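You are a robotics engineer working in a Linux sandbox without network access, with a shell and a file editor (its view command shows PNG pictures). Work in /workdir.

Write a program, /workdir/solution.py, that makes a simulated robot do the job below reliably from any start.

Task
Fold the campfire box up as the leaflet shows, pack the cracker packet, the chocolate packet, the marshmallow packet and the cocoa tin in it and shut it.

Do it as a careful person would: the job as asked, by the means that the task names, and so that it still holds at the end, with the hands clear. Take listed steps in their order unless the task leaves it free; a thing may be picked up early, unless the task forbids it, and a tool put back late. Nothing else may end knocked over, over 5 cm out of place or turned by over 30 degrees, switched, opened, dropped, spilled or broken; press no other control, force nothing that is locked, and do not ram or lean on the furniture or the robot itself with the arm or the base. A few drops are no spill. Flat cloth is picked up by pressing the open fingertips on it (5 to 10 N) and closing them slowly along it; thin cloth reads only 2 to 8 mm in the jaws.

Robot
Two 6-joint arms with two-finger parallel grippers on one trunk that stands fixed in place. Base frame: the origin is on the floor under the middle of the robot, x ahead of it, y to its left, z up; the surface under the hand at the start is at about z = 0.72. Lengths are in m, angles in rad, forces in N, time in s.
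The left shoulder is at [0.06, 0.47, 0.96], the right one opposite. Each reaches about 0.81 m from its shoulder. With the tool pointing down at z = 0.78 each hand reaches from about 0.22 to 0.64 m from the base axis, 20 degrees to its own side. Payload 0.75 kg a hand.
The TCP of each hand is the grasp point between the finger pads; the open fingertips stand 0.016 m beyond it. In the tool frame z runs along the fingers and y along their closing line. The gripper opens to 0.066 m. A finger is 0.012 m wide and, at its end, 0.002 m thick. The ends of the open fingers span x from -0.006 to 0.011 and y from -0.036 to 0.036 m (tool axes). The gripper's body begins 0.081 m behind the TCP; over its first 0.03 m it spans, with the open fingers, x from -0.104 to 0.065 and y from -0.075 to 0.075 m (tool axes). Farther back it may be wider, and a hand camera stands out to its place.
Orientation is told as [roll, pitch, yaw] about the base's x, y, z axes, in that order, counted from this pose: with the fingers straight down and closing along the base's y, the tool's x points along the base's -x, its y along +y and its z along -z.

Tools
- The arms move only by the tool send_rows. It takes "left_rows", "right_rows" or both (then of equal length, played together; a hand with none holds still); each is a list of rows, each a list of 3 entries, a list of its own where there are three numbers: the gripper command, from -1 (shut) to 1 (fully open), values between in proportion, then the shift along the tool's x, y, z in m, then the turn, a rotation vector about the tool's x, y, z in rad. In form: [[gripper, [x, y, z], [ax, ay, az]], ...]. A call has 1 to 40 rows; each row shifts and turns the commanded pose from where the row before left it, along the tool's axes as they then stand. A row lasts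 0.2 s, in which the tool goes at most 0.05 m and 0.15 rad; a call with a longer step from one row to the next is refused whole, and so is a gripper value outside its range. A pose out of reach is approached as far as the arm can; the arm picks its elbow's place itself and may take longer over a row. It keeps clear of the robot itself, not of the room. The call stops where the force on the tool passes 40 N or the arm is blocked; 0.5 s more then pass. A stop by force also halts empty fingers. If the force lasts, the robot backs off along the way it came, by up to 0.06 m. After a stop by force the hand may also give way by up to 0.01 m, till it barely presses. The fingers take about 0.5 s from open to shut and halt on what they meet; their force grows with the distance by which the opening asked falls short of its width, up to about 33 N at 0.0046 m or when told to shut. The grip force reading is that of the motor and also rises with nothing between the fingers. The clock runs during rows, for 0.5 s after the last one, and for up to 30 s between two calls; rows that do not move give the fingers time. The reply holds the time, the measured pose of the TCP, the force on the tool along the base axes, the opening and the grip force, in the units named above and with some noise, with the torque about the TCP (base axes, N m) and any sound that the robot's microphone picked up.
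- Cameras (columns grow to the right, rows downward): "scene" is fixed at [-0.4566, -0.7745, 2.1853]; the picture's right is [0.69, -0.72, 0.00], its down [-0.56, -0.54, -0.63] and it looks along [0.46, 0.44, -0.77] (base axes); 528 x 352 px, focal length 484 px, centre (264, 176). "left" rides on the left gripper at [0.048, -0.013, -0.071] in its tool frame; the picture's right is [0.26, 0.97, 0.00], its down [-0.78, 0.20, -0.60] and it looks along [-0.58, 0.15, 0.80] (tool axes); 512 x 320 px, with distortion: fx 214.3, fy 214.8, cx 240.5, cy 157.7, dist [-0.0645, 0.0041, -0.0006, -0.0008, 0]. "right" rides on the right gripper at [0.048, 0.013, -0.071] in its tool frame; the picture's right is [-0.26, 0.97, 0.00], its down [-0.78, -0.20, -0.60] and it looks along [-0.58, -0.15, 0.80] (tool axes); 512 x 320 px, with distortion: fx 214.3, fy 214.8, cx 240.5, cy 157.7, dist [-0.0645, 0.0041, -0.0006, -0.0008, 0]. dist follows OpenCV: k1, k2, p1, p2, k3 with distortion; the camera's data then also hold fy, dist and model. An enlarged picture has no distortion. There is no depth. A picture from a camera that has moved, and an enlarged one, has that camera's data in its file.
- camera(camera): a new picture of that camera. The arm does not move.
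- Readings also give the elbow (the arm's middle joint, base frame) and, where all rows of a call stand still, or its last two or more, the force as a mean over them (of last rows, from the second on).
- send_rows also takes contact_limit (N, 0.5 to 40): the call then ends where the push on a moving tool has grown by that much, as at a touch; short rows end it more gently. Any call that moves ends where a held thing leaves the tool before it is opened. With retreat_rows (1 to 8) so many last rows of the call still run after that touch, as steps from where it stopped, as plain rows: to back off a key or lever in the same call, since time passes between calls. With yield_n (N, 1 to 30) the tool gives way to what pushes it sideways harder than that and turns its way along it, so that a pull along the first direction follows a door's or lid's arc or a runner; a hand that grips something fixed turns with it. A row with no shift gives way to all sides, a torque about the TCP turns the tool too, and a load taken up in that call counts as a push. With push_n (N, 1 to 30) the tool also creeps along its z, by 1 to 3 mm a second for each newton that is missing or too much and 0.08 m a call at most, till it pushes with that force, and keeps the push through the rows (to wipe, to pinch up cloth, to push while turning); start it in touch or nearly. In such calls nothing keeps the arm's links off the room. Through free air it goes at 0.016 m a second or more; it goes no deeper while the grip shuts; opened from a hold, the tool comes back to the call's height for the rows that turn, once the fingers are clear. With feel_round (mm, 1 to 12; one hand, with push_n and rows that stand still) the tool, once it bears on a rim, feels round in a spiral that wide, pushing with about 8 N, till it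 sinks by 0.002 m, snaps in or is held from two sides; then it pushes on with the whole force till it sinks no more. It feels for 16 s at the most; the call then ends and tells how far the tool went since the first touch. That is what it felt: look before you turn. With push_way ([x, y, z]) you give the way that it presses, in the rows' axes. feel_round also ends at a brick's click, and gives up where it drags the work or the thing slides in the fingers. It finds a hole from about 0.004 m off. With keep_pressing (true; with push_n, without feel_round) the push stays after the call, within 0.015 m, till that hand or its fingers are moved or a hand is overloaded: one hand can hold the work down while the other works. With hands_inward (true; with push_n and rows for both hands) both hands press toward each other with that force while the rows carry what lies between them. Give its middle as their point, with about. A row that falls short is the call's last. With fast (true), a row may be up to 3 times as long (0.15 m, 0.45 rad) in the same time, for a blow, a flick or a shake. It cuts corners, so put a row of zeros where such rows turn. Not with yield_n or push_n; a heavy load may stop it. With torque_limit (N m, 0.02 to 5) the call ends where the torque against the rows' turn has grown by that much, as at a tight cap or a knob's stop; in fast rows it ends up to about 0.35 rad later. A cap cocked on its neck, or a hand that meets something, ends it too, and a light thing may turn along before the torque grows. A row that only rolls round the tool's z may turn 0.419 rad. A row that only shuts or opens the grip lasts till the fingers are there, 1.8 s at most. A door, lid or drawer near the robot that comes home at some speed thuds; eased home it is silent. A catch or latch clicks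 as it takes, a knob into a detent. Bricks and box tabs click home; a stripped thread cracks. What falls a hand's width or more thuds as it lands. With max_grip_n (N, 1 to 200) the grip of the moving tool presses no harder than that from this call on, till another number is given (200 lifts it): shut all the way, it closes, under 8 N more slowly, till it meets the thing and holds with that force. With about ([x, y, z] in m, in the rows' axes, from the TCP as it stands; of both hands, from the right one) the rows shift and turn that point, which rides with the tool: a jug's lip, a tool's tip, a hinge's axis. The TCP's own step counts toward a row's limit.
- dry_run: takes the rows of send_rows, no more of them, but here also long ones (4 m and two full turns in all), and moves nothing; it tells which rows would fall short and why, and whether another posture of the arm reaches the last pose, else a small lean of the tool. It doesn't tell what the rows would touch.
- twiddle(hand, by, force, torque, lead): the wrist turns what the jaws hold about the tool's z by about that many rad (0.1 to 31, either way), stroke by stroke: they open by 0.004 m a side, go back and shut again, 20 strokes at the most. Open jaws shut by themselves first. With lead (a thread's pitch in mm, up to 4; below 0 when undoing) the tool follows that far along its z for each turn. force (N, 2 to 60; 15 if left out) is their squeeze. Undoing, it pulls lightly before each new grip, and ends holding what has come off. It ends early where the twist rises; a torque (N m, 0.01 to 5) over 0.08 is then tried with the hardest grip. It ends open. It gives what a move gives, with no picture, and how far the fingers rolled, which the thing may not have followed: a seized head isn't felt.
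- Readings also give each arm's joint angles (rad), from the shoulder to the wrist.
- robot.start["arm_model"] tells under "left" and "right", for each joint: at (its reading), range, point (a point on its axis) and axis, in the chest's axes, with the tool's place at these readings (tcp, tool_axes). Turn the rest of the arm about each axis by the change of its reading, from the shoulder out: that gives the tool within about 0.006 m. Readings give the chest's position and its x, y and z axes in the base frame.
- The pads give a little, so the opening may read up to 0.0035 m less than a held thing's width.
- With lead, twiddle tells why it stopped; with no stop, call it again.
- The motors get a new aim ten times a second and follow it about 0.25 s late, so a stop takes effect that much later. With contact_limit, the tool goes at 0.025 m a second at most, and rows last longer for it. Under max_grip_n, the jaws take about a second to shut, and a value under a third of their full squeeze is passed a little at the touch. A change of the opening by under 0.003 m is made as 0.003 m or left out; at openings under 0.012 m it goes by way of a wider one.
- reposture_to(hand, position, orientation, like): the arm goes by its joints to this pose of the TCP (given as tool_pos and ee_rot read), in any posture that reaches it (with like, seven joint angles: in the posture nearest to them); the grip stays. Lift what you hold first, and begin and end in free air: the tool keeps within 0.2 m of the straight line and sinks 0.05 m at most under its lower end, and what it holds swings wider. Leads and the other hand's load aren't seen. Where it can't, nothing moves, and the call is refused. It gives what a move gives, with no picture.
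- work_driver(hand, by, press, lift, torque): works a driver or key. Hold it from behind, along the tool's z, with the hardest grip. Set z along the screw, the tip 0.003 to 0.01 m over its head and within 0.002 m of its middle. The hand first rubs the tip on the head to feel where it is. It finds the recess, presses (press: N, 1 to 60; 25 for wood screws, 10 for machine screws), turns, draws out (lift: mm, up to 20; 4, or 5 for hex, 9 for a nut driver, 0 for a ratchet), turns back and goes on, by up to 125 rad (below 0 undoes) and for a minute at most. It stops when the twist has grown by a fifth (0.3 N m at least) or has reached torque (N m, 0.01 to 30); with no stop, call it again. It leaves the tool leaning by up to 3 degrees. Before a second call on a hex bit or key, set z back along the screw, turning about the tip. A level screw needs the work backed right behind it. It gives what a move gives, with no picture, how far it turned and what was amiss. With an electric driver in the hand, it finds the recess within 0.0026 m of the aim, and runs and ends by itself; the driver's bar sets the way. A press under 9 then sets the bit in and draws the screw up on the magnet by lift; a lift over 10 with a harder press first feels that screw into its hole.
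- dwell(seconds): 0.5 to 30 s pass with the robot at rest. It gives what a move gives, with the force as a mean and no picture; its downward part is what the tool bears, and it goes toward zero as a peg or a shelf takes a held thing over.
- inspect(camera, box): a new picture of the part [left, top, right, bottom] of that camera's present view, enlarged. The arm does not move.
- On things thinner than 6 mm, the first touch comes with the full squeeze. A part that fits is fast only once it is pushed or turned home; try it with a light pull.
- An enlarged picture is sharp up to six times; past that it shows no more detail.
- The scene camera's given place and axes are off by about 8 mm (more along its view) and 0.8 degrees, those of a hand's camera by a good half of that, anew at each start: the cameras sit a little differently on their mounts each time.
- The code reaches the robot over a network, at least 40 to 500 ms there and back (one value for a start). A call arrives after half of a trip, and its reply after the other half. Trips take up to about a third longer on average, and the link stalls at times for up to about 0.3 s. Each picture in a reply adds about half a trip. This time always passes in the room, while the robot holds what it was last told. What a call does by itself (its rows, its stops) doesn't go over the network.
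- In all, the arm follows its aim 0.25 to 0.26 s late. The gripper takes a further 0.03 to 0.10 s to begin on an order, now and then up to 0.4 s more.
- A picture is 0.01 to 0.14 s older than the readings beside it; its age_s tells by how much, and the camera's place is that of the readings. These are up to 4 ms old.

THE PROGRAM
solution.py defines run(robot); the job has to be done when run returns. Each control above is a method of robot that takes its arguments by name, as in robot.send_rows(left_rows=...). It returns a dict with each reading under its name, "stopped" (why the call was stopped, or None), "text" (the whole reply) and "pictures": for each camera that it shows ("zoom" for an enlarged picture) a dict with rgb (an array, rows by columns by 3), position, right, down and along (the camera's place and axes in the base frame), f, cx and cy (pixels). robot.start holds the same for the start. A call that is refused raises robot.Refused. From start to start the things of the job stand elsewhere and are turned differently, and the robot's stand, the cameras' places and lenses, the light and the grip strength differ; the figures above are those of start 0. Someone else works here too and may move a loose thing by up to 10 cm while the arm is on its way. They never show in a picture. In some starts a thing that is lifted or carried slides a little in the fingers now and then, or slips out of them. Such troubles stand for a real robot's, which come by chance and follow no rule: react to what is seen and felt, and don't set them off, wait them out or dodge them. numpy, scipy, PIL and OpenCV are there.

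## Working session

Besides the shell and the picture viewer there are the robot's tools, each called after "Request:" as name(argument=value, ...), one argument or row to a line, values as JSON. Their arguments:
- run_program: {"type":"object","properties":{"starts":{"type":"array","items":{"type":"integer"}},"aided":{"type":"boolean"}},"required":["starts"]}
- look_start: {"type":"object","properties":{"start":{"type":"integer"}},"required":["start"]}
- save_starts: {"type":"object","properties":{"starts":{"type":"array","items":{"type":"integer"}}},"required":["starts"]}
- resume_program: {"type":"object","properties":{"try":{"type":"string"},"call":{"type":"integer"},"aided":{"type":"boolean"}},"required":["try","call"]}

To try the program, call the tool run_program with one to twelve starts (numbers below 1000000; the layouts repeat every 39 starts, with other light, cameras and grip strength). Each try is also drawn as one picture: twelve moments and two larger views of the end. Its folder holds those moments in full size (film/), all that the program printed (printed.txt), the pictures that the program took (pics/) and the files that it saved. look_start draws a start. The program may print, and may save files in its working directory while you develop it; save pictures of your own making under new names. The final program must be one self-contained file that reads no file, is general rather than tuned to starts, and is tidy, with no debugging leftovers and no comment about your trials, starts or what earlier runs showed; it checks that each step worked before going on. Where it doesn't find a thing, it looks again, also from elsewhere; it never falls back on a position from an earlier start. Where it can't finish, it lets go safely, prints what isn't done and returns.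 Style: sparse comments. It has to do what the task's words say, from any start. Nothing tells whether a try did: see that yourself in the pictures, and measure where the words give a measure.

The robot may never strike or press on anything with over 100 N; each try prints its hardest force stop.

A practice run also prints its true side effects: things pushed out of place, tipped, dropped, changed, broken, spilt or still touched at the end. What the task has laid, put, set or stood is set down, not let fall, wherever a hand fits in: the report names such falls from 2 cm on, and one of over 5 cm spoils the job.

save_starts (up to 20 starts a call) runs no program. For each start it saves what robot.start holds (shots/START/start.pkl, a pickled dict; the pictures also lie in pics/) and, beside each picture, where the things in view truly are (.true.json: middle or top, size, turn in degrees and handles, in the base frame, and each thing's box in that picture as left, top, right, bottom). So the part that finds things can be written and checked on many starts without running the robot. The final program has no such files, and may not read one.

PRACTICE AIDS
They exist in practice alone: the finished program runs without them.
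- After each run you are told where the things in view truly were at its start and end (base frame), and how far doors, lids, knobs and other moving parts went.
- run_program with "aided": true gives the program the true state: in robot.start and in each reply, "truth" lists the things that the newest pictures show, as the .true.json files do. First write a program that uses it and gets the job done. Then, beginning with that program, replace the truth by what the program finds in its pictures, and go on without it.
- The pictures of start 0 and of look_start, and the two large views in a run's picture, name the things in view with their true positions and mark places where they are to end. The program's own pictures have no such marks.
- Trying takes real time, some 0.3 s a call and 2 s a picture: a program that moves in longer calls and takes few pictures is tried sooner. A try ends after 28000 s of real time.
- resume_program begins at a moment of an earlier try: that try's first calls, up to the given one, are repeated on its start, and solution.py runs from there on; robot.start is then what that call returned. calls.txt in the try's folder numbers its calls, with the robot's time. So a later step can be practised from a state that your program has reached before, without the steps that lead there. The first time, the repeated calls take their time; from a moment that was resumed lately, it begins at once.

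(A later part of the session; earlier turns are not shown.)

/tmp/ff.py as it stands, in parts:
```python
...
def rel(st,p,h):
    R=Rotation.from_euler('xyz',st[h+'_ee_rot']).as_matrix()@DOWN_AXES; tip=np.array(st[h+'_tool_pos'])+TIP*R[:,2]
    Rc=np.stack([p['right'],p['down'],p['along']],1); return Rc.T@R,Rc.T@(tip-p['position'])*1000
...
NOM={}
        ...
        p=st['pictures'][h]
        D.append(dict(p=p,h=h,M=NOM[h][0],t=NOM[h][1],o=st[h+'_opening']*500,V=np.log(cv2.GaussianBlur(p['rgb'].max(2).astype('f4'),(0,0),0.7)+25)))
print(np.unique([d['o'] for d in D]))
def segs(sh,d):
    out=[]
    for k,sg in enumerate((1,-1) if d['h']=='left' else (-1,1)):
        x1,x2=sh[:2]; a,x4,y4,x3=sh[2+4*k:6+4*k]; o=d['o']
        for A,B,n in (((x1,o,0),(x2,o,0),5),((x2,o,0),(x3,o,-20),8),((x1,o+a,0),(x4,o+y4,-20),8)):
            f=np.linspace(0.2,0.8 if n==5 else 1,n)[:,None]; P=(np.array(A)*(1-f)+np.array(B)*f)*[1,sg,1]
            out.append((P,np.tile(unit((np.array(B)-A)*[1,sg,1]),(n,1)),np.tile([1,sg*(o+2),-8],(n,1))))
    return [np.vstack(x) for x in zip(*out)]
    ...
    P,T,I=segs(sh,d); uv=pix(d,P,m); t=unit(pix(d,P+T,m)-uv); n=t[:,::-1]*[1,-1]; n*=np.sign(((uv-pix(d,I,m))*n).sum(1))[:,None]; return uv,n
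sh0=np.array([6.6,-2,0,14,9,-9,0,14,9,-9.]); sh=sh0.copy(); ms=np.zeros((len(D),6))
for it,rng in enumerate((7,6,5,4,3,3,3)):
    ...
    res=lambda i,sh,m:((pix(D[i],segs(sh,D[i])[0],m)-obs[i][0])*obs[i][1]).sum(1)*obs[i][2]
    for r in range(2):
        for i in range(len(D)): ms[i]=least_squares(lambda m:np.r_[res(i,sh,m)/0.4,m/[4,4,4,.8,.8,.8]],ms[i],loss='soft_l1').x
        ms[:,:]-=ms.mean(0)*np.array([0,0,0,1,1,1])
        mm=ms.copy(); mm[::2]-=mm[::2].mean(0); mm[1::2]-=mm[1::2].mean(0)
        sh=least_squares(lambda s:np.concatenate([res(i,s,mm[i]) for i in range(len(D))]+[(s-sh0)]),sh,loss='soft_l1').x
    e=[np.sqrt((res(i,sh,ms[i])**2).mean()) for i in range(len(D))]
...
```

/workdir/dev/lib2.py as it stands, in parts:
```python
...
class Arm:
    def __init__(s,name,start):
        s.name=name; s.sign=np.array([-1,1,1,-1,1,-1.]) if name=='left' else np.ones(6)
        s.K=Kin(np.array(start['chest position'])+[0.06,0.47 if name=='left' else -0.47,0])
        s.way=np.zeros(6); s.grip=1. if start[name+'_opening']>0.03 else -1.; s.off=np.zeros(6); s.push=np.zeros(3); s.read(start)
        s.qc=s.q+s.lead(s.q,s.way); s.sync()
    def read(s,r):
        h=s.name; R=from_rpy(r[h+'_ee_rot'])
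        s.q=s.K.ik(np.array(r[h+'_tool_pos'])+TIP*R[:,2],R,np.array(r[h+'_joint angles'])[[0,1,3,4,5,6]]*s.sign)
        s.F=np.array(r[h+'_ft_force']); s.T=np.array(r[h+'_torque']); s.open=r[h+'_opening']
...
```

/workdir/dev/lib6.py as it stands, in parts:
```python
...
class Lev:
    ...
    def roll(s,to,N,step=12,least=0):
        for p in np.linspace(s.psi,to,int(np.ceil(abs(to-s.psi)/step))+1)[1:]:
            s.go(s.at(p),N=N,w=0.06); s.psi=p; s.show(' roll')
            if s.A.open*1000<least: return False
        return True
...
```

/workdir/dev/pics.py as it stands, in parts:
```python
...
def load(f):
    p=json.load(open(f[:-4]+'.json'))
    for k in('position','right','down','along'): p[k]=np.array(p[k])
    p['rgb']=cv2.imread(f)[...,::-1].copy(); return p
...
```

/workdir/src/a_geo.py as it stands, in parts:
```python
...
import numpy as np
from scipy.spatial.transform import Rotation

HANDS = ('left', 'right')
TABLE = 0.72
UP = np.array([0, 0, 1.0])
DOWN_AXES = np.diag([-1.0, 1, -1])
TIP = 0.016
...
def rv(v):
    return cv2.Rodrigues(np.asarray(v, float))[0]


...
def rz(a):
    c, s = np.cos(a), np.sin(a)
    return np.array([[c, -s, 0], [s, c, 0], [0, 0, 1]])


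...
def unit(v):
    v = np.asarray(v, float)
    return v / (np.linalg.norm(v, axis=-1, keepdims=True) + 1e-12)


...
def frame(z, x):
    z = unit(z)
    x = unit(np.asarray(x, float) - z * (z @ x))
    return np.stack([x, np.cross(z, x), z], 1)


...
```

View /tmp/m.png

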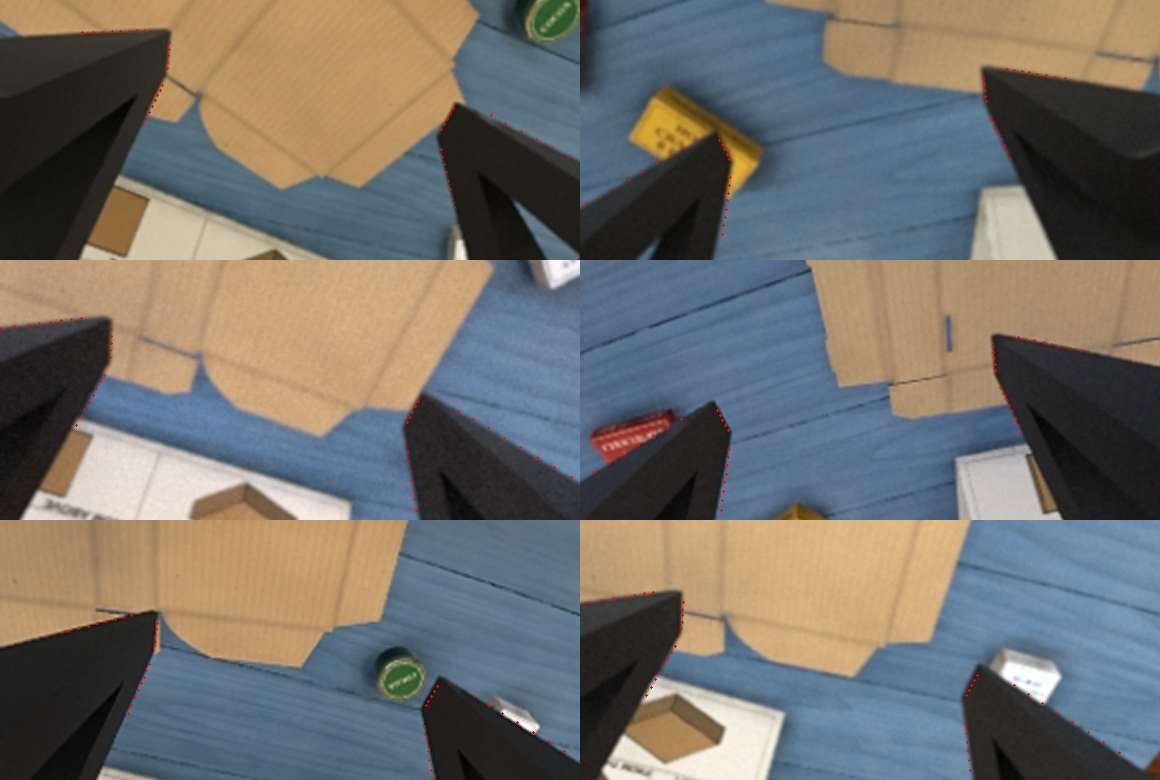

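```bash
cd /workdir; python3 - <<'E'
s=open('/tmp/ff.py').read()
s=s.replace("M=NOM[h][0],t=NOM[h][1]","M=rel(st,p,h)[0],t=rel(st,p,h)[1]")
s=s.replace("x1,x2=sh[:2]; a,x4,y4,x3=sh[2+4*k:6+4*k]","x1,x2,x3,y3,y0=sh[:5]; a,x4,y4=sh[5+3*k:8+3*k]")
s=s.replace("o=d['o']\n","o=d['o']+y0\n").replace("(x3,o,-20)","(x3,o+y3,-20)")
s=s.replace("sh0=np.array([6.6,-2,0,14,9,-9,0,14,9,-9.])","sh0=np.array([7,-2,-10.8,3.2,0,2,13,10,2,13,10.])")
s=s.replace("m/[4,4,4,.8,.8,.8]","m/[4,4,4,.3,.3,.3]")
s=s.replace("    for r in range(2):","    for r in range(3):").replace("[(s-sh0)])","[(s-sh0)*2])")
open('/tmp/ff.py','w').write(s)
E
python3 /tmp/ff.py; ls runs | tail -30 | tr '\n' ' '; ls runs/038_start2/pics runs/039_start2/pics | grep png | tr '\n' ' '
```

```text
left [[0.2557, 0.9668, -0.0001], [-0.7754, 0.205, -0.5972], [-0.5773, 0.1528, 0.8021]] [  0.82 -11.96  98.47] [0.43 0.52 0.4 ] 0.001 [ 47.36 -13.39 -86.12]
right [[-0.2564, 0.9666, 0.0003], [-0.7755, -0.2056, -0.5969], [-0.5769, -0.1533, 0.8023]] [  0.39 -11.71 100.05] [0.48 0.27 0.25] 0.0012 [ 48.74  12.56 -87.26]
[32.95 33.   33.05]
[  8.9  -1.2 -11.    3.4  -0.4   2.2  13.1  10.3   2.8  13.   11.5] [3.22 2.56 5.04 0.13 0.26 0.6 ] [0.42 1.39] [ 0.1  0.5 -0.4] [ 0.1 -0.4 -0.1]
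[  8.9  -1.1 -10.9   3.4  -0.4   1.7  13.1  10.    2.4  13.3  10. ] [3.27 2.56 5.05 0.14 0.2  0.63] [0.4  1.31] [ 0.1  0.5 -0.4] [ 0.1 -0.4 -0.1]
[  8.9  -1.1 -11.1   3.5  -0.4   1.6  13.1   9.9   2.5  13.4   9.9] [3.28 2.57 5.04 0.14 0.19 0.62] [0.41 1.4 ] [ 0.1  0.5 -0.4] [ 0.  -0.4 -0.1]
[  8.9  -1.1 -10.9   3.4  -0.4   1.8  13.1  10.    2.5  13.4  10. ] [3.27 2.55 5.06 0.13 0.2  0.63] [0.4  1.05] [ 0.1  0.5 -0.4] [ 0.1 -0.4 -0.1]
[  8.9  -1.1 -10.9   3.4  -0.4   1.7  13.1  10.    2.4  13.4  10. ] [3.27 2.56 5.05 0.12 0.19 0.63] [0.4  0.71] [ 0.1  0.5 -0.4] [ 0.1 -0.4 -0.1]
[  8.9  -1.1 -10.9   3.4  -0.4   1.7  13.1  10.    2.5  13.4   9.9] [3.26 2.55 5.05 0.12 0.19 0.63] [0.4  0.71] [ 0.1  0.5 -0.4] [ 0.1 -0.4 -0.1]
[  8.9  -1.1 -10.9   3.4  -0.4   1.8  13.1  10.    2.5  13.4   9.9] [3.27 2.55 5.05 0.11 0.2  0.62] [0.4  0.71] [ 0.1  0.5 -0.4] [ 0.1 -0.4 -0.1]
[ 7.9  7.9 13.   0.4  0.7  1.8]
024_start2 024_start41 025_start2 025_start41 026_start2 026_start41 027_start2 027_start41 028_start2 028_start41 029_start10 029_start49 030_start10 030_start49 031_start10 032_start2 032_start41 033_start2 034_start2 034_start41 034_start80 035_start2 035_start41 036_start2 037_start2 038_start2 039_start2 039_start41 040_start2 040_start41 035_scene.png 036_zoom.png 093_zoom.png 000_left.png 000_right.png 000_scene.png 010_left.png 037_zoom.png 046_right.png 073_zoom.png 084_left.png 
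```

View /tmp/m.png

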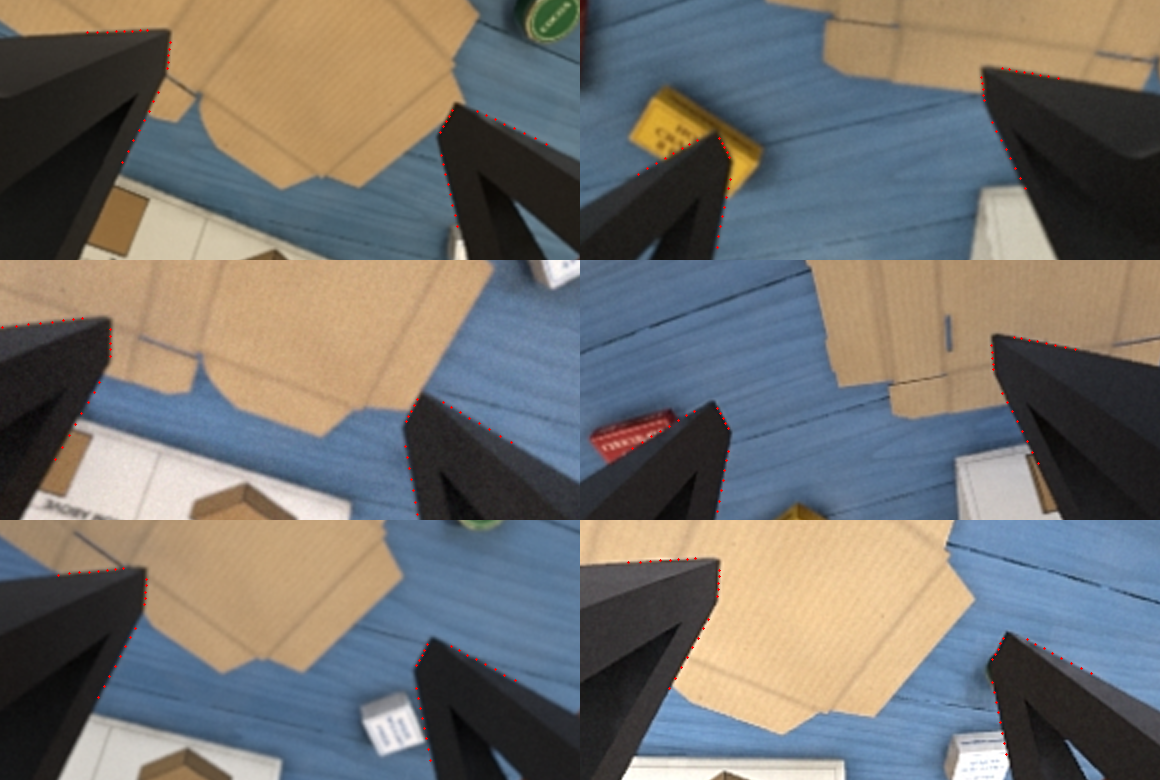

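```bash
cd /workdir; python3 - <<'E'
import cv2,numpy as np,glob
fs=sorted(glob.glob('runs/0[12]*/pics/*_left.png')+glob.glob('runs/0[12]*/pics/*_right.png'))
fs=[f for f in fs if '/000_' not in f]
sc=[]
for f in fs:
    im=cv2.imread(f); sc.append((im[135:175,230:260].max(2)<50).mean())
idx=np.argsort(sc)[::-1][:40:10]
out=[(255*(cv2.imread(fs[i])/255.)**0.5).astype('u1') for i in idx]
print([fs[i] for i in idx])
cv2.imwrite('/tmp/m.png',np.vstack([np.hstack(out[:2]),np.hstack(out[2:])]))
E
```

```text
['runs/018_start13/pics/017_left.png', 'runs/029_start49/pics/004_left.png', 'runs/011_start2/pics/078_right.png', 'runs/011_start2/pics/031_left.png']
```

View /tmp/m.png

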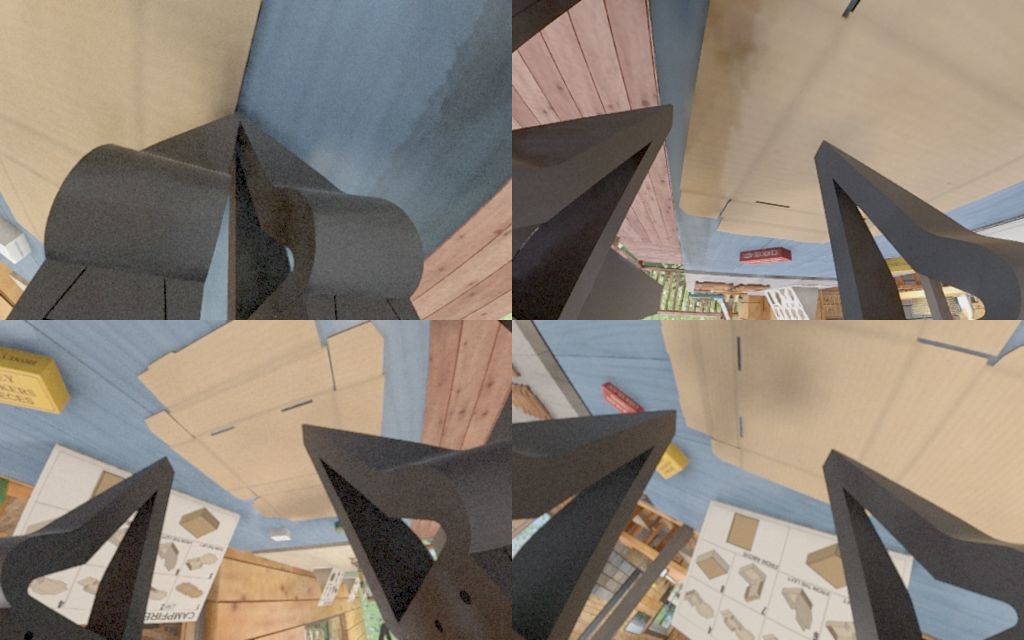

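```bash
cd /workdir
cat > src/b_shapes.py <<'E'
CARD = 0.003


class Solid:
    """A convex prism, given by its outline in mm, with points along its edges."""

    def __init__(self, outline, height, step=0.006):
        v = np.array(outline, float) / 1000
        if np.sum(v[:, 0] * np.roll(v[:, 1], -1) - v[:, 1] * np.roll(v[:, 0], -1)) < 0:
            v = v[::-1]
        e = np.roll(v, -1, 0) - v
        self.outline, self.height = v, height
        out = np.c_[unit(e)[:, ::-1] * [1, -1], np.zeros(len(v))]
        self.normals = np.vstack([out, UP, -UP])
        self.offsets = np.r_[(out[:, :2] * v).sum(1), height, 0]
        rows = []
        for i in range(len(v)):
            a, b = np.r_[v[i], 0], np.r_[v[i] + e[i], 0]
            edges = [(a + UP * height, b + UP * height, out[i], UP), (a, b, out[i], -UP)]
            if height > 2 * CARD:
                edges.append((a, a + UP * height, out[i], out[i - 1]))
            for p, q, m, n in edges:
                count = max(1, round(np.linalg.norm(q - p) / step))
                rows += [(p + (q - p) * (k + 0.5) / count, unit(q - p), m, n) for k in range(count)]
        self.points, self.tangents, self.face1, self.face2 = np.array(rows).transpose(1, 0, 2)

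    def rim(self, eye):
        sight = eye - self.points
        return (sight * self.face1).sum(1) * (sight * self.face2).sum(1) < 0

    def hit(self, eye, rays):
        rate = rays @ self.normals.T
        t = (self.offsets - self.normals @ eye) / np.where(rate == 0, 1e-12, rate)
        return np.where(rate < 0, t, 0).max(1).clip(0) < np.where(rate >= 0, t, np.inf).min(1)


def both(half):
    return half + [(-x, y) for x, y in half[::-1]]


def make_panels():
    """name: (solid, parent, point on the crease, way from the crease to the free edge), flat, lid toward +y."""
    table = {
        'base': (both([(91.5, -86.7), (91.5, 86.6)]), None, (0, 0), (0, 0)),
        'front': (both([(93.5, -136.6), (93.5, -86.7)]), 'base', (0, -86.7), (0, -1)),
        'top': (both([(89.5, -143.4), (89.5, -136.6)]), 'front', (0, -136.6), (0, -1)),
        'inner': (both([(86.5, -191), (89.5, -143.4)]), 'top', (0, -143.4), (0, -1)),
        'back': (both([(91.7, 86.6), (91.7, 136.6)]), 'base', (0, 86.6), (0, 1)),
        'lid': (both([(87, 136.6), (87, 299.5)]), 'back', (0, 136.6), (0, 1)),
        'flap': (both([(82.5, 299.5), (70.5, 341.5)]), 'lid', (0, 299.5), (0, 1)),
    }
    wing = [(87, 143.5), (93, 146), (103, 151.5), (112, 161), (120, 174), (129, 189), (129, 277), (87, 293)]
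    for s in (-1, 1):
        for name, outline, parent, crease, way in (
                ('side', [(91.5, -83.3), (141.7, -83.3), (141.7, 83.3), (91.5, 83.3)], 'base', (91.5, 0), (s, 0)),
                ('front ear', [(95, -83.3), (140.3, -83.3), (140.3, -122.5), (130, -142.5), (95, -142.5)],
                 ('side', s), (0, -83.3), (0, -1)),
                ('back ear', [(95, 83.3), (140.3, 83.3), (140.3, 121.5), (130, 141), (95, 141)],
                 ('side', s), (0, 83.3), (0, 1)),
                ('wing', wing, 'lid', (87, 0), (s, 0)),
                ('tab', [(34, -191), (67, -191), (67, -194), (34, -194)], 'inner', (0, 0), (0, 0))):
            table[name, s] = ([(s * x, y) for x, y in outline], parent, (s * crease[0], crease[1]), way)
    return {name: (Solid(outline, CARD), parent, np.r_[np.array(crease) / 1000, CARD / 2], np.r_[way, 0.0])
            for name, (outline, parent, crease, way) in table.items()}


PANELS = make_panels()
CREASES = [name for name, panel in PANELS.items() if panel[3].any()]


def pose_panels(place, angles):
    poses = {None: (np.r_[place[:2], TABLE], rz(place[2]))}
    angle = dict(zip(CREASES, angles))
    for name, (_, parent, crease, way) in PANELS.items():
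        p, R = poses[parent]
        if angle.get(name):
            Q = R @ rv(np.array([way[1], -way[0], 0]) * angle[name])
            p, R = p + (R - Q) @ crease, Q
        poses[name] = p, R
    return [(PANELS[name][0], *poses[name]) for name in PANELS]
E
cat > src/c_view.py <<'E'
def sample(image, uv):
    flat = uv.reshape(-1, uv.shape[-2], 2).astype('f4')
    out = cv2.remap(image, flat[..., 0], flat[..., 1], cv2.INTER_LINEAR)
    return out.reshape(uv.shape[:-1] + image.shape[2:])


class View:
    """A picture without distortion; hand and q tell where a hand's camera was."""

    def __init__(self, picture, hand=None, q=None):
        self.hand, self.q = hand, q
        self.eye = np.array(picture['position'], float)
        self.axes = frame(picture['along'], picture['right'])
        self.f, self.centre = picture['f'], np.array([picture['cx'], picture['cy']], float)
        rgb = np.asarray(picture['rgb'], 'f4')
        if picture.get('dist') is not None:
            matrix = lambda fy: np.array([[self.f, 0, self.centre[0]], [0, fy, self.centre[1]], [0, 0, 1]])
            given = matrix(picture.get('fy', self.f))
            self.centre = self.centre + (30, 20)
            maps = cv2.initUndistortRectifyMap(given, np.array(picture['dist'], float), None, matrix(self.f),
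                                               (rgb.shape[1] + 60, rgb.shape[0] + 40), cv2.CV_32FC1)
            rgb = cv2.remap(rgb, *maps, cv2.INTER_CUBIC)
        self.rgb = cv2.GaussianBlur(rgb, (0, 0), 0.7).clip(0, 255)

    def pixels(self, local):
        return local[..., :2] / np.maximum(local[..., 2:], 1e-3) * self.f + self.centre

    def project(self, points, camera):
        return self.pixels((points - camera[0]) @ camera[1])

    def rays(self, uv, camera):
        return np.concatenate([(uv - self.centre) / self.f, np.ones(uv.shape[:-1] + (1,))], -1) @ camera[1].T

    def inside(self, uv, border=3):
        return ((uv > border) & (uv < np.array(self.rgb.shape[1::-1]) - border)).all(-1)


def covered(solids, eye, rays):
    return np.any([solid.hit((eye - p) @ R, rays @ R) for solid, p, R in solids], 0)


def silhouette(view, camera, solids):
    """Which edge points of the solids stand against the background, and their outward normals in the picture."""
    rim = np.concatenate([solid.rim((camera[0] - p) @ R) for solid, p, R in solids])
    points = edge_points(solids)
    tangents = np.vstack([solid.tangents @ R.T for solid, _, R in solids])
    outward = np.vstack([(solid.face1 + solid.face2) @ R.T for solid, _, R in solids])
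    uv = view.project(points, camera)
    along = view.project(points + tangents * 1e-3, camera) - uv
    index = np.flatnonzero(rim & view.inside(uv) & (np.linalg.norm(along, axis=1) > 0.05)
                           & ((points - camera[0]) @ camera[1][:, 2] > 0.03))
    uv, normal = uv[index], unit(along[index])[:, ::-1] * [1, -1]
    normal *= np.sign(((view.project(points[index] + outward[index] * 1e-4, camera) - uv) * normal).sum(1))[:, None]
    free = ~np.any([covered(solids, camera[0], view.rays(uv + normal * d, camera)) for d in (1, 5)], 0)
    return index[free], normal[free]


def edge_points(solids):
    return np.vstack([solid.points @ R.T + p for solid, p, R in solids])


def finger_outline(opening):
    """Points on the fingertips' silhouettes in tool axes, the edges' directions and points within the fingers."""
    rows = []
    for s in (-1, 1):
        half = opening * 500 - 0.4
        for a, b, count in (((8.9, 0, 0), (-1.1, 0, 0), 5), ((-1.1, 0, 0), (-10.9, 3.4, -20), 8),
                            ((8.9, 2.1, 0), (13.3, 10, -20), 8)):
            a, b, within = (np.add(v, (0, half, 0)) * (1, s, 1) / 1000 for v in (a, b, (1, 2, -8)))
            rows += [(a + (b - a) * t, unit(b - a), within) for t in np.linspace(0.2, 0.8 if count == 5 else 1, count)]
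    return np.array(rows).transpose(1, 0, 2)


def find_mount(view, tip, axes, opening):
    """The camera's true place in tool axes, from where the open fingertips show, and the misfit in pixels."""
    points, tangents, within = finger_outline(opening)
    given, turn = (view.eye - tip) @ axes, axes.T @ view.axes
    bright = view.rgb.max(2)
    pixels = lambda p, m: view.project(p, (given + m[:3], rv([0, 0, 0]) @ turn @ rv([0, 0, m[3]])))
    m, prior = np.zeros(4), np.array([0.005, 0.005, 0.005, 0.006])
    for reach in (4, 3, 2, 2):
        uv = pixels(points, m)
        normal = unit(pixels(points + tangents * 1e-3, m) - uv)[:, ::-1] * [1, -1]
        normal *= np.sign(((uv - pixels(within, m)) * normal).sum(1))[:, None]
        if reach == 4:
            shifts = np.mgrid[-30:31, -30:31].reshape(2, -1).T[:, None]
            level = np.log(bright + 25)
            for part in np.split(np.arange(len(uv)), 2):
                at, n = uv[part] + shifts, 3 * normal[part]
                uv[part] += shifts[(sample(level, at + n) - sample(level, at - n)).clip(-1, 0.5).mean(1).argmax()]
        steps = np.arange(-reach, reach + 0.1, 0.25)
        profile = sample(bright, uv[:, None] + steps[:, None] * normal[:, None])
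        rise = profile[:, 4:] - profile[:, :-4]
        seen, clear = uv + normal * steps[rise.argmax(1) + 2][:, None], rise.max(1) > 6
        misfit = lambda m: ((pixels(points, m) - seen) * normal).sum(1)[clear]
        m = least_squares(lambda m: np.r_[misfit(m) / 0.4, m / prior], m, loss='soft_l1', x_scale=prior).x
    return given + m[:3], turn @ rv([0, 0, m[3]]), np.sqrt((np.sum(misfit(m) ** 2) + (~clear).sum()) / len(clear))
E
sed -i 's/^from scipy.spatial.transform import Rotation/from scipy.optimize import least_squares\nfrom scipy.spatial.transform import Rotation/; ' src/a_geo.py
sed -i 's/rv(\[0, 0, 0\]) @ turn/turn/' src/c_view.py
cat > dev/S.py <<'E'
"""dev loader: executes src/*.py in one namespace"""
import glob as _g
for _f in sorted(_g.glob('/workdir/src/[a-y]_*.py')): exec(compile(open(_f).read(),_f,'exec'),globals())
E
cat > /tmp/t1.py <<'E'
import sys; sys.path.insert(0,'/workdir/dev')
from S import *
import pickle,json
def tool(st,h):
    R=Rotation.from_euler('xyz',st[h+'_ee_rot']).as_matrix()@DOWN_AXES; return np.array(st[h+'_tool_pos'])+TIP*R[:,2],R
es=[];ms=[]
for s in range(39):
    st=pickle.load(open(f'/workdir/shots/{s}/start.pkl','rb'))
    for h in HANDS:
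        v=View(st['pictures'][h]); p,R=tool(st,h); at,turn,e=find_mount(v,p,R,st[h+'_opening']); es.append(e); ms.append(at-(v.eye-p)@R)
    if s%6==0: c=st['pictures']['scene']; print(np.round(c['position'],2),np.round(c['along'],2),round(c['f']),c['rgb'].shape)
print(np.sort(es).round(2)[[0,39,-5,-4,-3,-2,-1]],np.std(ms,0)*1000,np.mean(ms,0)*1000)
for run in ('011_start2','011_start13'):
  for h in HANDS:
    L=[l for l in pickle.load(open(f'/workdir/runs/{run}/log.pkl','rb'))['log'] if l['tag']==h+' pic']; o=[]
    for l in L:
        v=View(l['pic']); p,R=tool(l['r'],h); at,turn,e=find_mount(v,p,R,l['r'][h+'_opening']); o.append([*at*1000,e])
    o=np.array(o); g=o[:,3]<0.7; print(run,h,g.sum(),o[g].mean(0).round(2),o[g].std(0).round(2),o[~g].round(1).tolist())
print(L[0]['r'].keys())
E
python3 /tmp/t1.py
```

```text
[-0.46 -0.77  2.19] [ 0.46  0.44 -0.77] 484 (352, 528, 3)
[ 0.15 -0.22  1.78] [ 0.32  0.23 -0.92] 402 (352, 528, 3)
[0.16 0.77 1.46] [ 0.35 -0.64 -0.69] 379 (352, 528, 3)
[-0.36  0.77  2.17] [ 0.45 -0.48 -0.76] 484 (352, 528, 3)
[-0.4   0.68  2.1 ] [ 0.46 -0.48 -0.75] 484 (352, 528, 3)
[ 0.24 -0.7   1.42] [ 0.22  0.75 -0.63] 382 (352, 528, 3)
[-0.41  0.94  2.13] [ 0.41 -0.53 -0.74] 484 (352, 528, 3)
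[0.32 0.45 0.59 0.6  0.61 0.63 0.66] [3.36442416 3.51129651 4.39547146] [ 0.12905502  0.18237824 -0.34860604]
011_start2 left 12 [ 43.15 -11.68 -80.12   0.47] [0.04 0.11 0.04 0.06] []
011_start2 right 12 [ 51.41  16.6  -89.19   0.48] [0.06 0.09 0.14 0.03] []
011_start13 left 12 [ 47.4   -8.96 -86.04   0.42] [0.05 0.07 0.05 0.04] []
011_start13 right 12 [ 49.16  14.41 -93.34   0.43] [0.1  0.12 0.3  0.07] []
dict_keys(['stopped', 'text', 'clock', 'left_tool_pos', 'left_ee_rot', 'left_ft_force', 'left_mean force', 'left_torque', 'left_opening', 'left_finger_force', 'left_joint angles', 'left_elbow', 'right_tool_pos', 'right_ee_rot', 'right_ft_force', 'right_mean force', 'right_torque', 'right_opening', 'right_finger_force', 'right_joint angles', 'right_elbow', "right joints allow a turn about the tool's z of", 'chest position', 'chest axes', 'truth'])
```

```bash
cd /workdir; cat > src/d_fit.py <<'E'
def card_edges(view, camera, solids, uv, normal, steps):
    """Along each normal: how clearly card gives way to something bluer, and whether the place can be seen."""
    r, g, b = np.moveaxis(sample(view.rgb, uv[:, None] + steps[:, None] * normal[:, None]) + 2, -1, 0)
    hue = np.stack([np.log(r / g), np.log(b / g)], -1)
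    tan = (r > 45) & (np.abs(hue - (0.24, -0.38)) < (0.16, 0.24)).all(-1)
    own = np.median(hue[tan], 0) if tan.sum() > 50 else np.array([0.24, -0.38])
    card = (r > 40) & (np.abs(hue - own) < (0.1, 0.16)).all(-1)
    blue = b - r * np.exp(own[1] - own[0])
    shift = lambda a, k: np.roll(a, -k, 1)
    rise = (shift(blue, 2) - shift(blue, -2)) / (shift(b, 5) + 30)
    return rise * shift(card, -6) * (shift(b, 5) > 40), np.maximum(r, b) > 55


def fit(view, scene, mean, cov, edges=card_edges, noise=0.0005):
    """Moves the state, within its covariance, till the silhouette of scene(state) lies on the picture's edges.

    Returns the state, its covariance, the number of points matched and their share of those in sight."""
    value, axes = np.linalg.eigh(cov)
    root = (axes * np.sqrt(value.clip(0)))[:, value > 1e-10]
    rng = np.random.default_rng(0)
    w, spread = np.zeros(root.shape[1]), np.eye(root.shape[1])
    for stage in range(4):
        camera, solids = scene(mean + root @ w)
        index, normal = silhouette(view, camera, solids)
        if len(index) < 8:
            return mean, cov, 0, 0.0
        points = edge_points(solids)[index]
        uv = view.project(points, camera)
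        J = []
        for column in root.T:
            c, s = scene(mean + root @ w + column * 1e-3)
            J.append(((view.project(edge_points(s)[index], c) - uv) * normal).sum(1) * 1e3)
        J = np.array(J).T
        sigma = np.hypot(0.5, noise * view.f / ((points - camera[0]) @ camera[1][:, 2]))
        reach = np.clip(3 * np.sqrt(((J @ spread) * J).sum(1)) + 3 * sigma + 2, 4, 60)
        steps = np.arange(-int(reach.max()) - 4, int(reach.max()) + 4.1, 0.5)
        rise, lit = edges(view, camera, solids, uv, normal, steps)
        before, after = np.roll(rise, 1, 1), np.roll(rise, -1, 1)
        strength = rise * (rise > before) * (rise >= after) * (np.abs(steps) < reach[:, None])
        at = steps + 0.25 * ((after - before) / (2 * rise - before - after + 1e-9)).clip(-1, 1)
        best = np.argsort(-strength, 1)[:, :3]
        peaks = np.where(np.take_along_axis(strength, best, 1) > 0.08, np.take_along_axis(at, best, 1), 1e3)
        peaks += (J @ w)[:, None]
        weight = min(1, 25 / len(index))
        if stage < 2:
            for _ in range(7):
                draws = w + rng.standard_normal((500, len(w))) @ np.linalg.cholesky(spread + 1e-9 * np.eye(len(w))).T
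                width = np.sqrt(((J @ spread) * J).sum(1) / 2 + 4 * sigma ** 2)
                off = np.abs((draws @ J.T)[..., None] - peaks).min(2) / width
                cost = 6 * weight * (off ** 2 / (1 + off ** 2)).sum(1) + 0.15 * (draws ** 2).sum(1)
                elite = draws[np.argsort(cost)[:50]]
                w, spread = elite.mean(0), 0.25 * spread + 0.75 * np.cov(elite.T)
        for scale in (6, 4, 3, 2, 2):
            target = peaks[np.arange(len(peaks)), np.abs(peaks - (J @ w)[:, None]).argmin(1)]
            off = (target - J @ w) / sigma
            trust = weight / sigma ** 2 / (1 + (off / scale) ** 2) ** 2
            posterior = np.linalg.inv(np.eye(len(w)) + J.T * trust @ J)
            w = posterior @ J.T @ (trust * target)
        spread = 0.15 * np.eye(len(w)) + posterior if stage == 0 else posterior
    matched = int((np.abs(off) < 2.5).sum())
    sight = lit[:, np.abs(steps) <= 4].all(1) | (np.abs(off) < 2.5)
    view.trace = uv, normal, index, off, sigma, sight
    return mean + root @ w, root @ posterior @ root.T, matched, matched / max(1, sight.sum())
E
cat > dev/vis.py <<'E'
import cv2,numpy as np
def overlay(v,k=1):
    im=cv2.resize(v.rgb.astype('u1'),None,fx=k,fy=k,interpolation=cv2.INTER_CUBIC) if k!=1 else v.rgb.astype('u1').copy()
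    if hasattr(v,'trace'):
        uv,n,idx,off,sg,sight=v.trace
        for u,o,s in zip(uv,off,sight):
            cv2.circle(im,tuple((u*k+(k-1)/2).round().astype(int).tolist()),1,(0,255,0) if abs(o)<2.5 else (255,0,0) if s else (255,255,0),-1)
    return im
def sheet(ims,cols=3,f='/tmp/m.png',labels=None):
    h=max(i.shape[0] for i in ims); w=max(i.shape[1] for i in ims); W=np.zeros((h*-(-len(ims)//cols),w*cols,3),'u1')
    for k,i in enumerate(ims):
        y,x=h*(k//cols),w*(k%cols); W[y:y+i.shape[0],x:x+i.shape[1]]=i
        if labels: cv2.putText(W,str(labels[k]),(x+4,y+14),0,0.45,(255,255,0))
    cv2.imwrite(f,W[...,::-1])
E
cat > /tmp/t2.py <<'E'
import sys; sys.path.insert(0,'/workdir/dev')
from S import *
from vis import *
import pickle,json,time
def tool(st,h):
    R=Rotation.from_euler('xyz',st[h+'_ee_rot']).as_matrix()@DOWN_AXES; return np.array(st[h+'_tool_pos'])+TIP*R[:,2],R
out=[];ims=[]
for run in ('011_start2','011_start13'):
  d=pickle.load(open(f'/workdir/runs/{run}/log.pkl','rb')); b=[t for t in d['start']['truth'] if t['name']=='campfire box'][0]; print(b)
  solids=pose_panels(np.r_[b['centre'][:2],rad(b['yaw'])],np.zeros(len(CREASES)))
  for h in HANDS:
    L=[l for l in d['log'] if l['tag']==h+' pic']; mount=None
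    K=Kin(np.array(d['start']['chest position'])+[0.06,0.47 if h=='left' else -0.47,0]); sign=np.array([-1,1,1,-1,1,-1.]) if h=='left' else np.ones(6)
    for l in L:
        v=View(l['pic']); p,R=tool(l['r'],h); q=K.ik(p,R,np.array(l['r'][h+'_joint angles'])[[0,1,3,4,5,6]]*sign)
        mount=mount or find_mount(v,p,R,l['r'][h+'_opening'])
        def scene(x):
            Q=rv(x[3:])@R; return (p+x[:3]+Q@mount[0],Q@mount[1]),solids
        t=time.time(); x,P,n,sh=fit(v,scene,np.zeros(6),np.diag([0.008]*3+[0.04]*3)**2)
        print(h,q.round(2),(x[:3]*1000).round(1),np.degrees(x[3:]).round(1),'sd',(np.sqrt(np.diag(P))*[1000,1000,1000,57,57,57]).round(1),n,'%.2f %.1fs'%(sh,time.time()-t))
        out.append(dict(run=run,h=h,q=q,x=x,P=P,trace=v.trace,K=K.S,cmd=l['cmd'],F=l['r'][h+'_ft_force'])); ims.append(overlay(v))
pickle.dump(out,open('/tmp/cal.pkl','wb')); sheet(ims[::5][:9])
E
python3 /tmp/t2.py
```

```text
{'name': 'campfire box', 'centre': [0.41, -0.009, 0.721], 'size': [0.183, 0.173, 0.003], 'yaw': -7.0, 'tilt': 0, 'foot_top_z': [0.72, 0.723]}
left [-0.71  0.21  2.09  0.14  0.49 -0.18] [ 1.6 -2.3  2.1] [ 1.3 -0.7 -3.4] sd [2.9 4.1 2.9 0.7 1.  0.9] 90 0.99 0.2s
left [-0.79  0.32  1.84 -0.07  0.92 -0.16] [1.1 1.7 0.8] [-0.2 -0.8 -4.1] sd [0.8 0.8 1.  0.1 0.3 0.1] 177 0.99 0.2s
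left [-0.57  0.59  1.4  -0.16  1.23  1.31] [0.9 1.7 1.1] [-0.1 -0.6 -3.7] sd [1.3 1.  0.7 0.1 0.3 0.1] 173 0.99 0.2s
left [-0.74  0.36  1.91 -0.61  0.88  1.17] [0.  2.4 0.8] [-0.4 -1.5 -3.6] sd [0.8 0.7 1.8 0.2 0.3 0.2] 131 0.97 0.1s
left [-0.85  0.22  2.04  0.16  0.65  0.52] [0.3 1.  1.2] [ 0.7 -0.7 -4.1] sd [0.9 0.6 0.9 0.1 0.2 0.1] 188 0.99 0.2s
left [-0.96  0.35  1.73 -0.26  0.57 -0.54] [-0.3  1.6  0.9] [ 0.4 -2.2 -3.3] sd [1.2 2.2 1.5 0.4 0.3 0.2] 90 0.96 0.1s
left [-0.6   0.7   1.29 -0.54  1.19  1.28] [0.5 0.8 0.7] [-0.3 -1.5 -3.5] sd [1.5 0.7 0.6 0.2 0.3 0.2] 134 1.00 0.1s
left [-0.73  0.87  0.74 -0.31  1.54 -0.32] [0.9 1.9 0.5] [-0.8 -1.3 -3.4] sd [2.  2.8 0.5 0.4 0.5 0.3] 98 0.95 0.1s
left [-0.76  0.27  2.01 -0.37  0.48  0.14] [-0.9  1.2  0.9] [ 0.5 -2.  -3.9] sd [2.9 3.1 0.9 0.4 0.3 0.4] 120 0.99 0.1s
left [-0.67  1.05  0.69 -0.29  1.52  0.71] [-0.2 -0.3  1.9] [-0.2 -0.8 -3. ] sd [1.3 0.9 0.9 0.3 0.3 0.2] 119 0.95 0.1s
left [-0.68  0.35  1.74 -0.32  0.94 -0.02] [1.  3.2 0.2] [-0.4 -1.4 -4. ] sd [1.3 1.1 0.6 0.2 0.3 0.1] 130 0.96 0.2s
left [-0.59  0.33  1.85 -0.34  0.62  1.43] [-0.4  1.7  1.5] [ 0.9 -1.4 -3.6] sd [1.4 0.6 0.7 0.1 0.3 0.1] 173 0.98 0.2s
right [0.75 0.29 2.07 0.24 0.42 0.57] [ 0.7 -7.5 -3. ] [-0.3  3.9 -2. ] sd [1.1 0.6 2.7 0.1 0.8 0.2] 106 1.00 0.1s
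right [ 0.76  0.09  2.22  0.13  0.34 -0.64] [ 0.5 -8.  -3.2] [-1.   4.2 -2.4] sd [1.2 0.6 0.9 0.1 0.3 0.2] 186 0.99 0.2s
right [ 0.69  0.51  1.44  0.24  1.1  -0.2 ] [-0.1 -5.5  4.1] [-0.1  4.9 -1. ] sd [1.3 1.  1.  0.2 0.3 0.1] 155 0.99 0.2s
right [ 0.42  0.37  2.12  0.97  0.73 -0.6 ] [ 4.7  2.7 10.1] [ 2.9  3.4 -1.1] sd [0.7 0.4 0.9 0.1 0.3 0.1] 159 0.98 0.2s
right [0.94 0.44 1.58 0.03 1.05 0.74] [ 0.9 -8.4  1.8] [-1.4  4.6 -2. ] sd [0.8 1.1 0.8 0.3 0.2 0.1] 125 0.99 0.2s
right [ 0.84  0.63  1.25  0.13  1.34 -1.  ] [-0.3 -6.8  5. ] [-1.3  4.4 -1.1] sd [1.6 0.9 0.6 0.1 0.4 0.1] 170 1.00 0.2s
right [ 0.88  0.51  1.75 -0.35  0.63  0.27] [  3.8 -14.6  -2.7] [-2.1  3.6 -3.7] sd [1.7 1.5 3.3 0.4 1.  0.5] 84 1.00 0.1s
right [ 0.75  0.14  2.22  0.83  0.25 -1.54] [ 1.4 -2.8 -0.3] [ 0.8  4.  -0.9] sd [1.7 0.9 1.1 0.1 0.4 0.2] 172 1.00 0.2s
right [0.73 0.45 1.71 0.27 0.97 0.65] [-1.7 -2.8  3.7] [-0.7  4.2 -1.7] sd [1.8 1.2 2.  0.6 0.8 0.2] 83 0.97 0.1s
right [0.84 0.53 1.6  0.3  1.11 0.07] [-1.4 -5.2  3.5] [-0.6  4.1 -1.3] sd [1.4 0.8 2.1 0.2 0.6 0.2] 143 0.99 0.2s
right [0.66 0.21 1.88 0.13 1.08 0.06] [-3.1 -3.7  4.3] [-0.1  4.6 -1.7] sd [1.4 0.8 1.6 0.3 0.4 0.2] 163 0.94 0.2s
right [0.76 0.37 1.97 0.41 0.49 0.67] [ 1.2 -5.   1.1] [ 0.3  4.7 -1.6] sd [1.  0.5 1.5 0.1 0.6 0.1] 118 1.00 0.1s
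{'name': 'campfire box', 'centre': [0.466, 0.004, 0.721], 'size': [0.183, 0.173, 0.003], 'yaw': -3.0, 'tilt': 0, 'foot_top_z': [0.72, 0.723]}
left [-0.71  0.21  2.09  0.14  0.49 -0.19] [-2.7 -4.6  4.5] [-1.7 -2.1 -0.6] sd [1.1 1.1 1.1 0.2 0.3 0.2] 137 1.00 0.2s
left [-0.79  0.33  1.84 -0.07  0.93 -0.16] [-1.2 -4.6  2.5] [-1.6 -2.1 -0.3] sd [0.6 1.  1.4 0.2 0.3 0.1] 189 0.99 0.2s
left [-0.57  0.59  1.4  -0.16  1.23  1.31] [-1.  -3.8  1.7] [-1.7 -2.1  0. ] sd [1.5 0.7 0.7 0.1 0.4 0.1] 173 0.98 0.2s
left [-0.74  0.36  1.92 -0.61  0.89  1.17] [ 0.  -3.1  2.7] [-1.1 -2.2  0.9] sd [0.6 0.6 2.2 0.3 0.3 0.2] 115 0.99 0.2s
left [-0.85  0.22  2.05  0.16  0.64  0.52] [-3.3 -6.3  3.4] [-2.3 -1.7 -0.6] sd [0.7 0.8 1.2 0.1 0.3 0.1] 198 0.99 0.2s
left [-0.97  0.35  1.74 -0.25  0.56 -0.54] [-2.2 -3.3  6.6] [-1.4 -1.9  0.4] sd [0.6 2.1 1.1 0.4 0.2 0.2] 158 0.99 0.2s
left [-0.61  0.7   1.29 -0.53  1.2   1.27] [0.5 1.2 1.8] [-1.6 -1.9  0.9] sd [1.9 3.1 0.8 0.3 0.4 0.3] 123 0.99 0.1s
left [-0.73  0.87  0.75 -0.3   1.53 -0.32] [-0.2 -1.3  3. ] [-1.7 -1.9  0.2] sd [1.6 1.7 0.7 0.2 0.4 0.2] 105 0.97 0.1s
left [-0.76  0.27  2.   -0.38  0.48  0.15] [ 0.  -1.1  4.3] [-1.2 -2.4  0.3] sd [0.7 1.  0.9 0.1 0.2 0.2] 140 0.98 0.2s
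left [-0.67  1.04  0.72 -0.29  1.51  0.72] [-1.7 -4.4  1.8] [-1.6 -2.3  0.6] sd [1.3 0.9 0.5 0.2 0.3 0.2] 127 0.99 0.1s
left [-0.69  0.35  1.74 -0.32  0.95 -0.02] [ 0.1 -1.4  2.5] [-1.3 -2.4  0.2] sd [0.7 0.9 0.8 0.2 0.2 0.1] 197 0.96 0.2s
left [-0.59  0.33  1.86 -0.35  0.62  1.43] [-1.9 -1.7  5.1] [-1.4 -2.4  0.3] sd [1.4 0.6 1.  0.2 0.3 0.2] 164 0.98 0.2s
right [0.75 0.29 2.07 0.25 0.42 0.56] [-5.1  6.3  2.5] [-0.5 -1.8  1.4] sd [0.7 0.5 1.9 0.1 0.4 0.2] 118 1.00 0.2s
right [ 0.76  0.09  2.22  0.15  0.35 -0.65] [-4.4  6.4  2.3] [-0.5 -1.6  1.7] sd [0.8 0.6 1.5 0.1 0.3 0.2] 200 1.00 0.2s
right [ 0.69  0.51  1.44  0.25  1.1  -0.2 ] [-0.6  3.2 -0.1] [-1.6 -1.8  0.3] sd [1.5 1.  1.2 0.2 0.4 0.2] 148 0.99 0.2s
right [ 0.42  0.37  2.12  0.97  0.73 -0.59] [-7.3 -0.  -3.8] [-1.9 -0.7  1.5] sd [0.6 0.6 1.3 0.1 0.2 0.1] 193 0.99 0.2s
right [0.94 0.44 1.57 0.03 1.05 0.74] [-0.4  5.5  1.4] [-0.5 -2.7  0.5] sd [0.6 1.1 1.1 0.2 0.2 0.1] 169 0.93 0.2s
right [ 0.84  0.63  1.25  0.13  1.35 -1.01] [-0.3  4.6 -0.1] [-1.8 -2.5  0.2] sd [1.2 0.7 1.2 0.1 0.3 0.1] 168 0.99 0.2s
right [ 0.88  0.51  1.75 -0.35  0.63  0.28] [-2.4  9.4  3.1] [ 0.2 -1.9  1.9] sd [1.4 0.9 2.3 0.2 0.8 0.2] 134 1.00 0.2s
right [ 0.75  0.14  2.23  0.85  0.25 -1.56] [-5.8  3.5  1.5] [-1.  -1.   1.7] sd [0.9 1.  1.5 0.1 0.3 0.1] 205 1.00 0.2s
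right [0.73 0.45 1.72 0.27 0.96 0.65] [-1.   3.2 -0.5] [-1.3 -2.3  0.6] sd [0.7 0.9 1.6 0.3 0.4 0.2] 117 0.91 0.1s
right [0.84 0.53 1.6  0.3  1.12 0.07] [-0.5  2.2 -0.9] [-1.3 -2.1  0.6] sd [0.6 0.9 2.8 0.2 0.5 0.1] 157 0.99 0.2s
right [0.66 0.21 1.88 0.13 1.07 0.05] [1.2 2.6 1.9] [-1.5 -2.   0.7] sd [1.7 1.4 2.6 0.3 0.6 0.3] 136 0.99 0.2s
right [0.77 0.37 1.96 0.42 0.49 0.67] [-4.5  5.3  1.5] [-0.8 -1.8  1.1] sd [0.5 0.7 1.9 0.1 0.4 0.2] 123 0.98 0.2s
```

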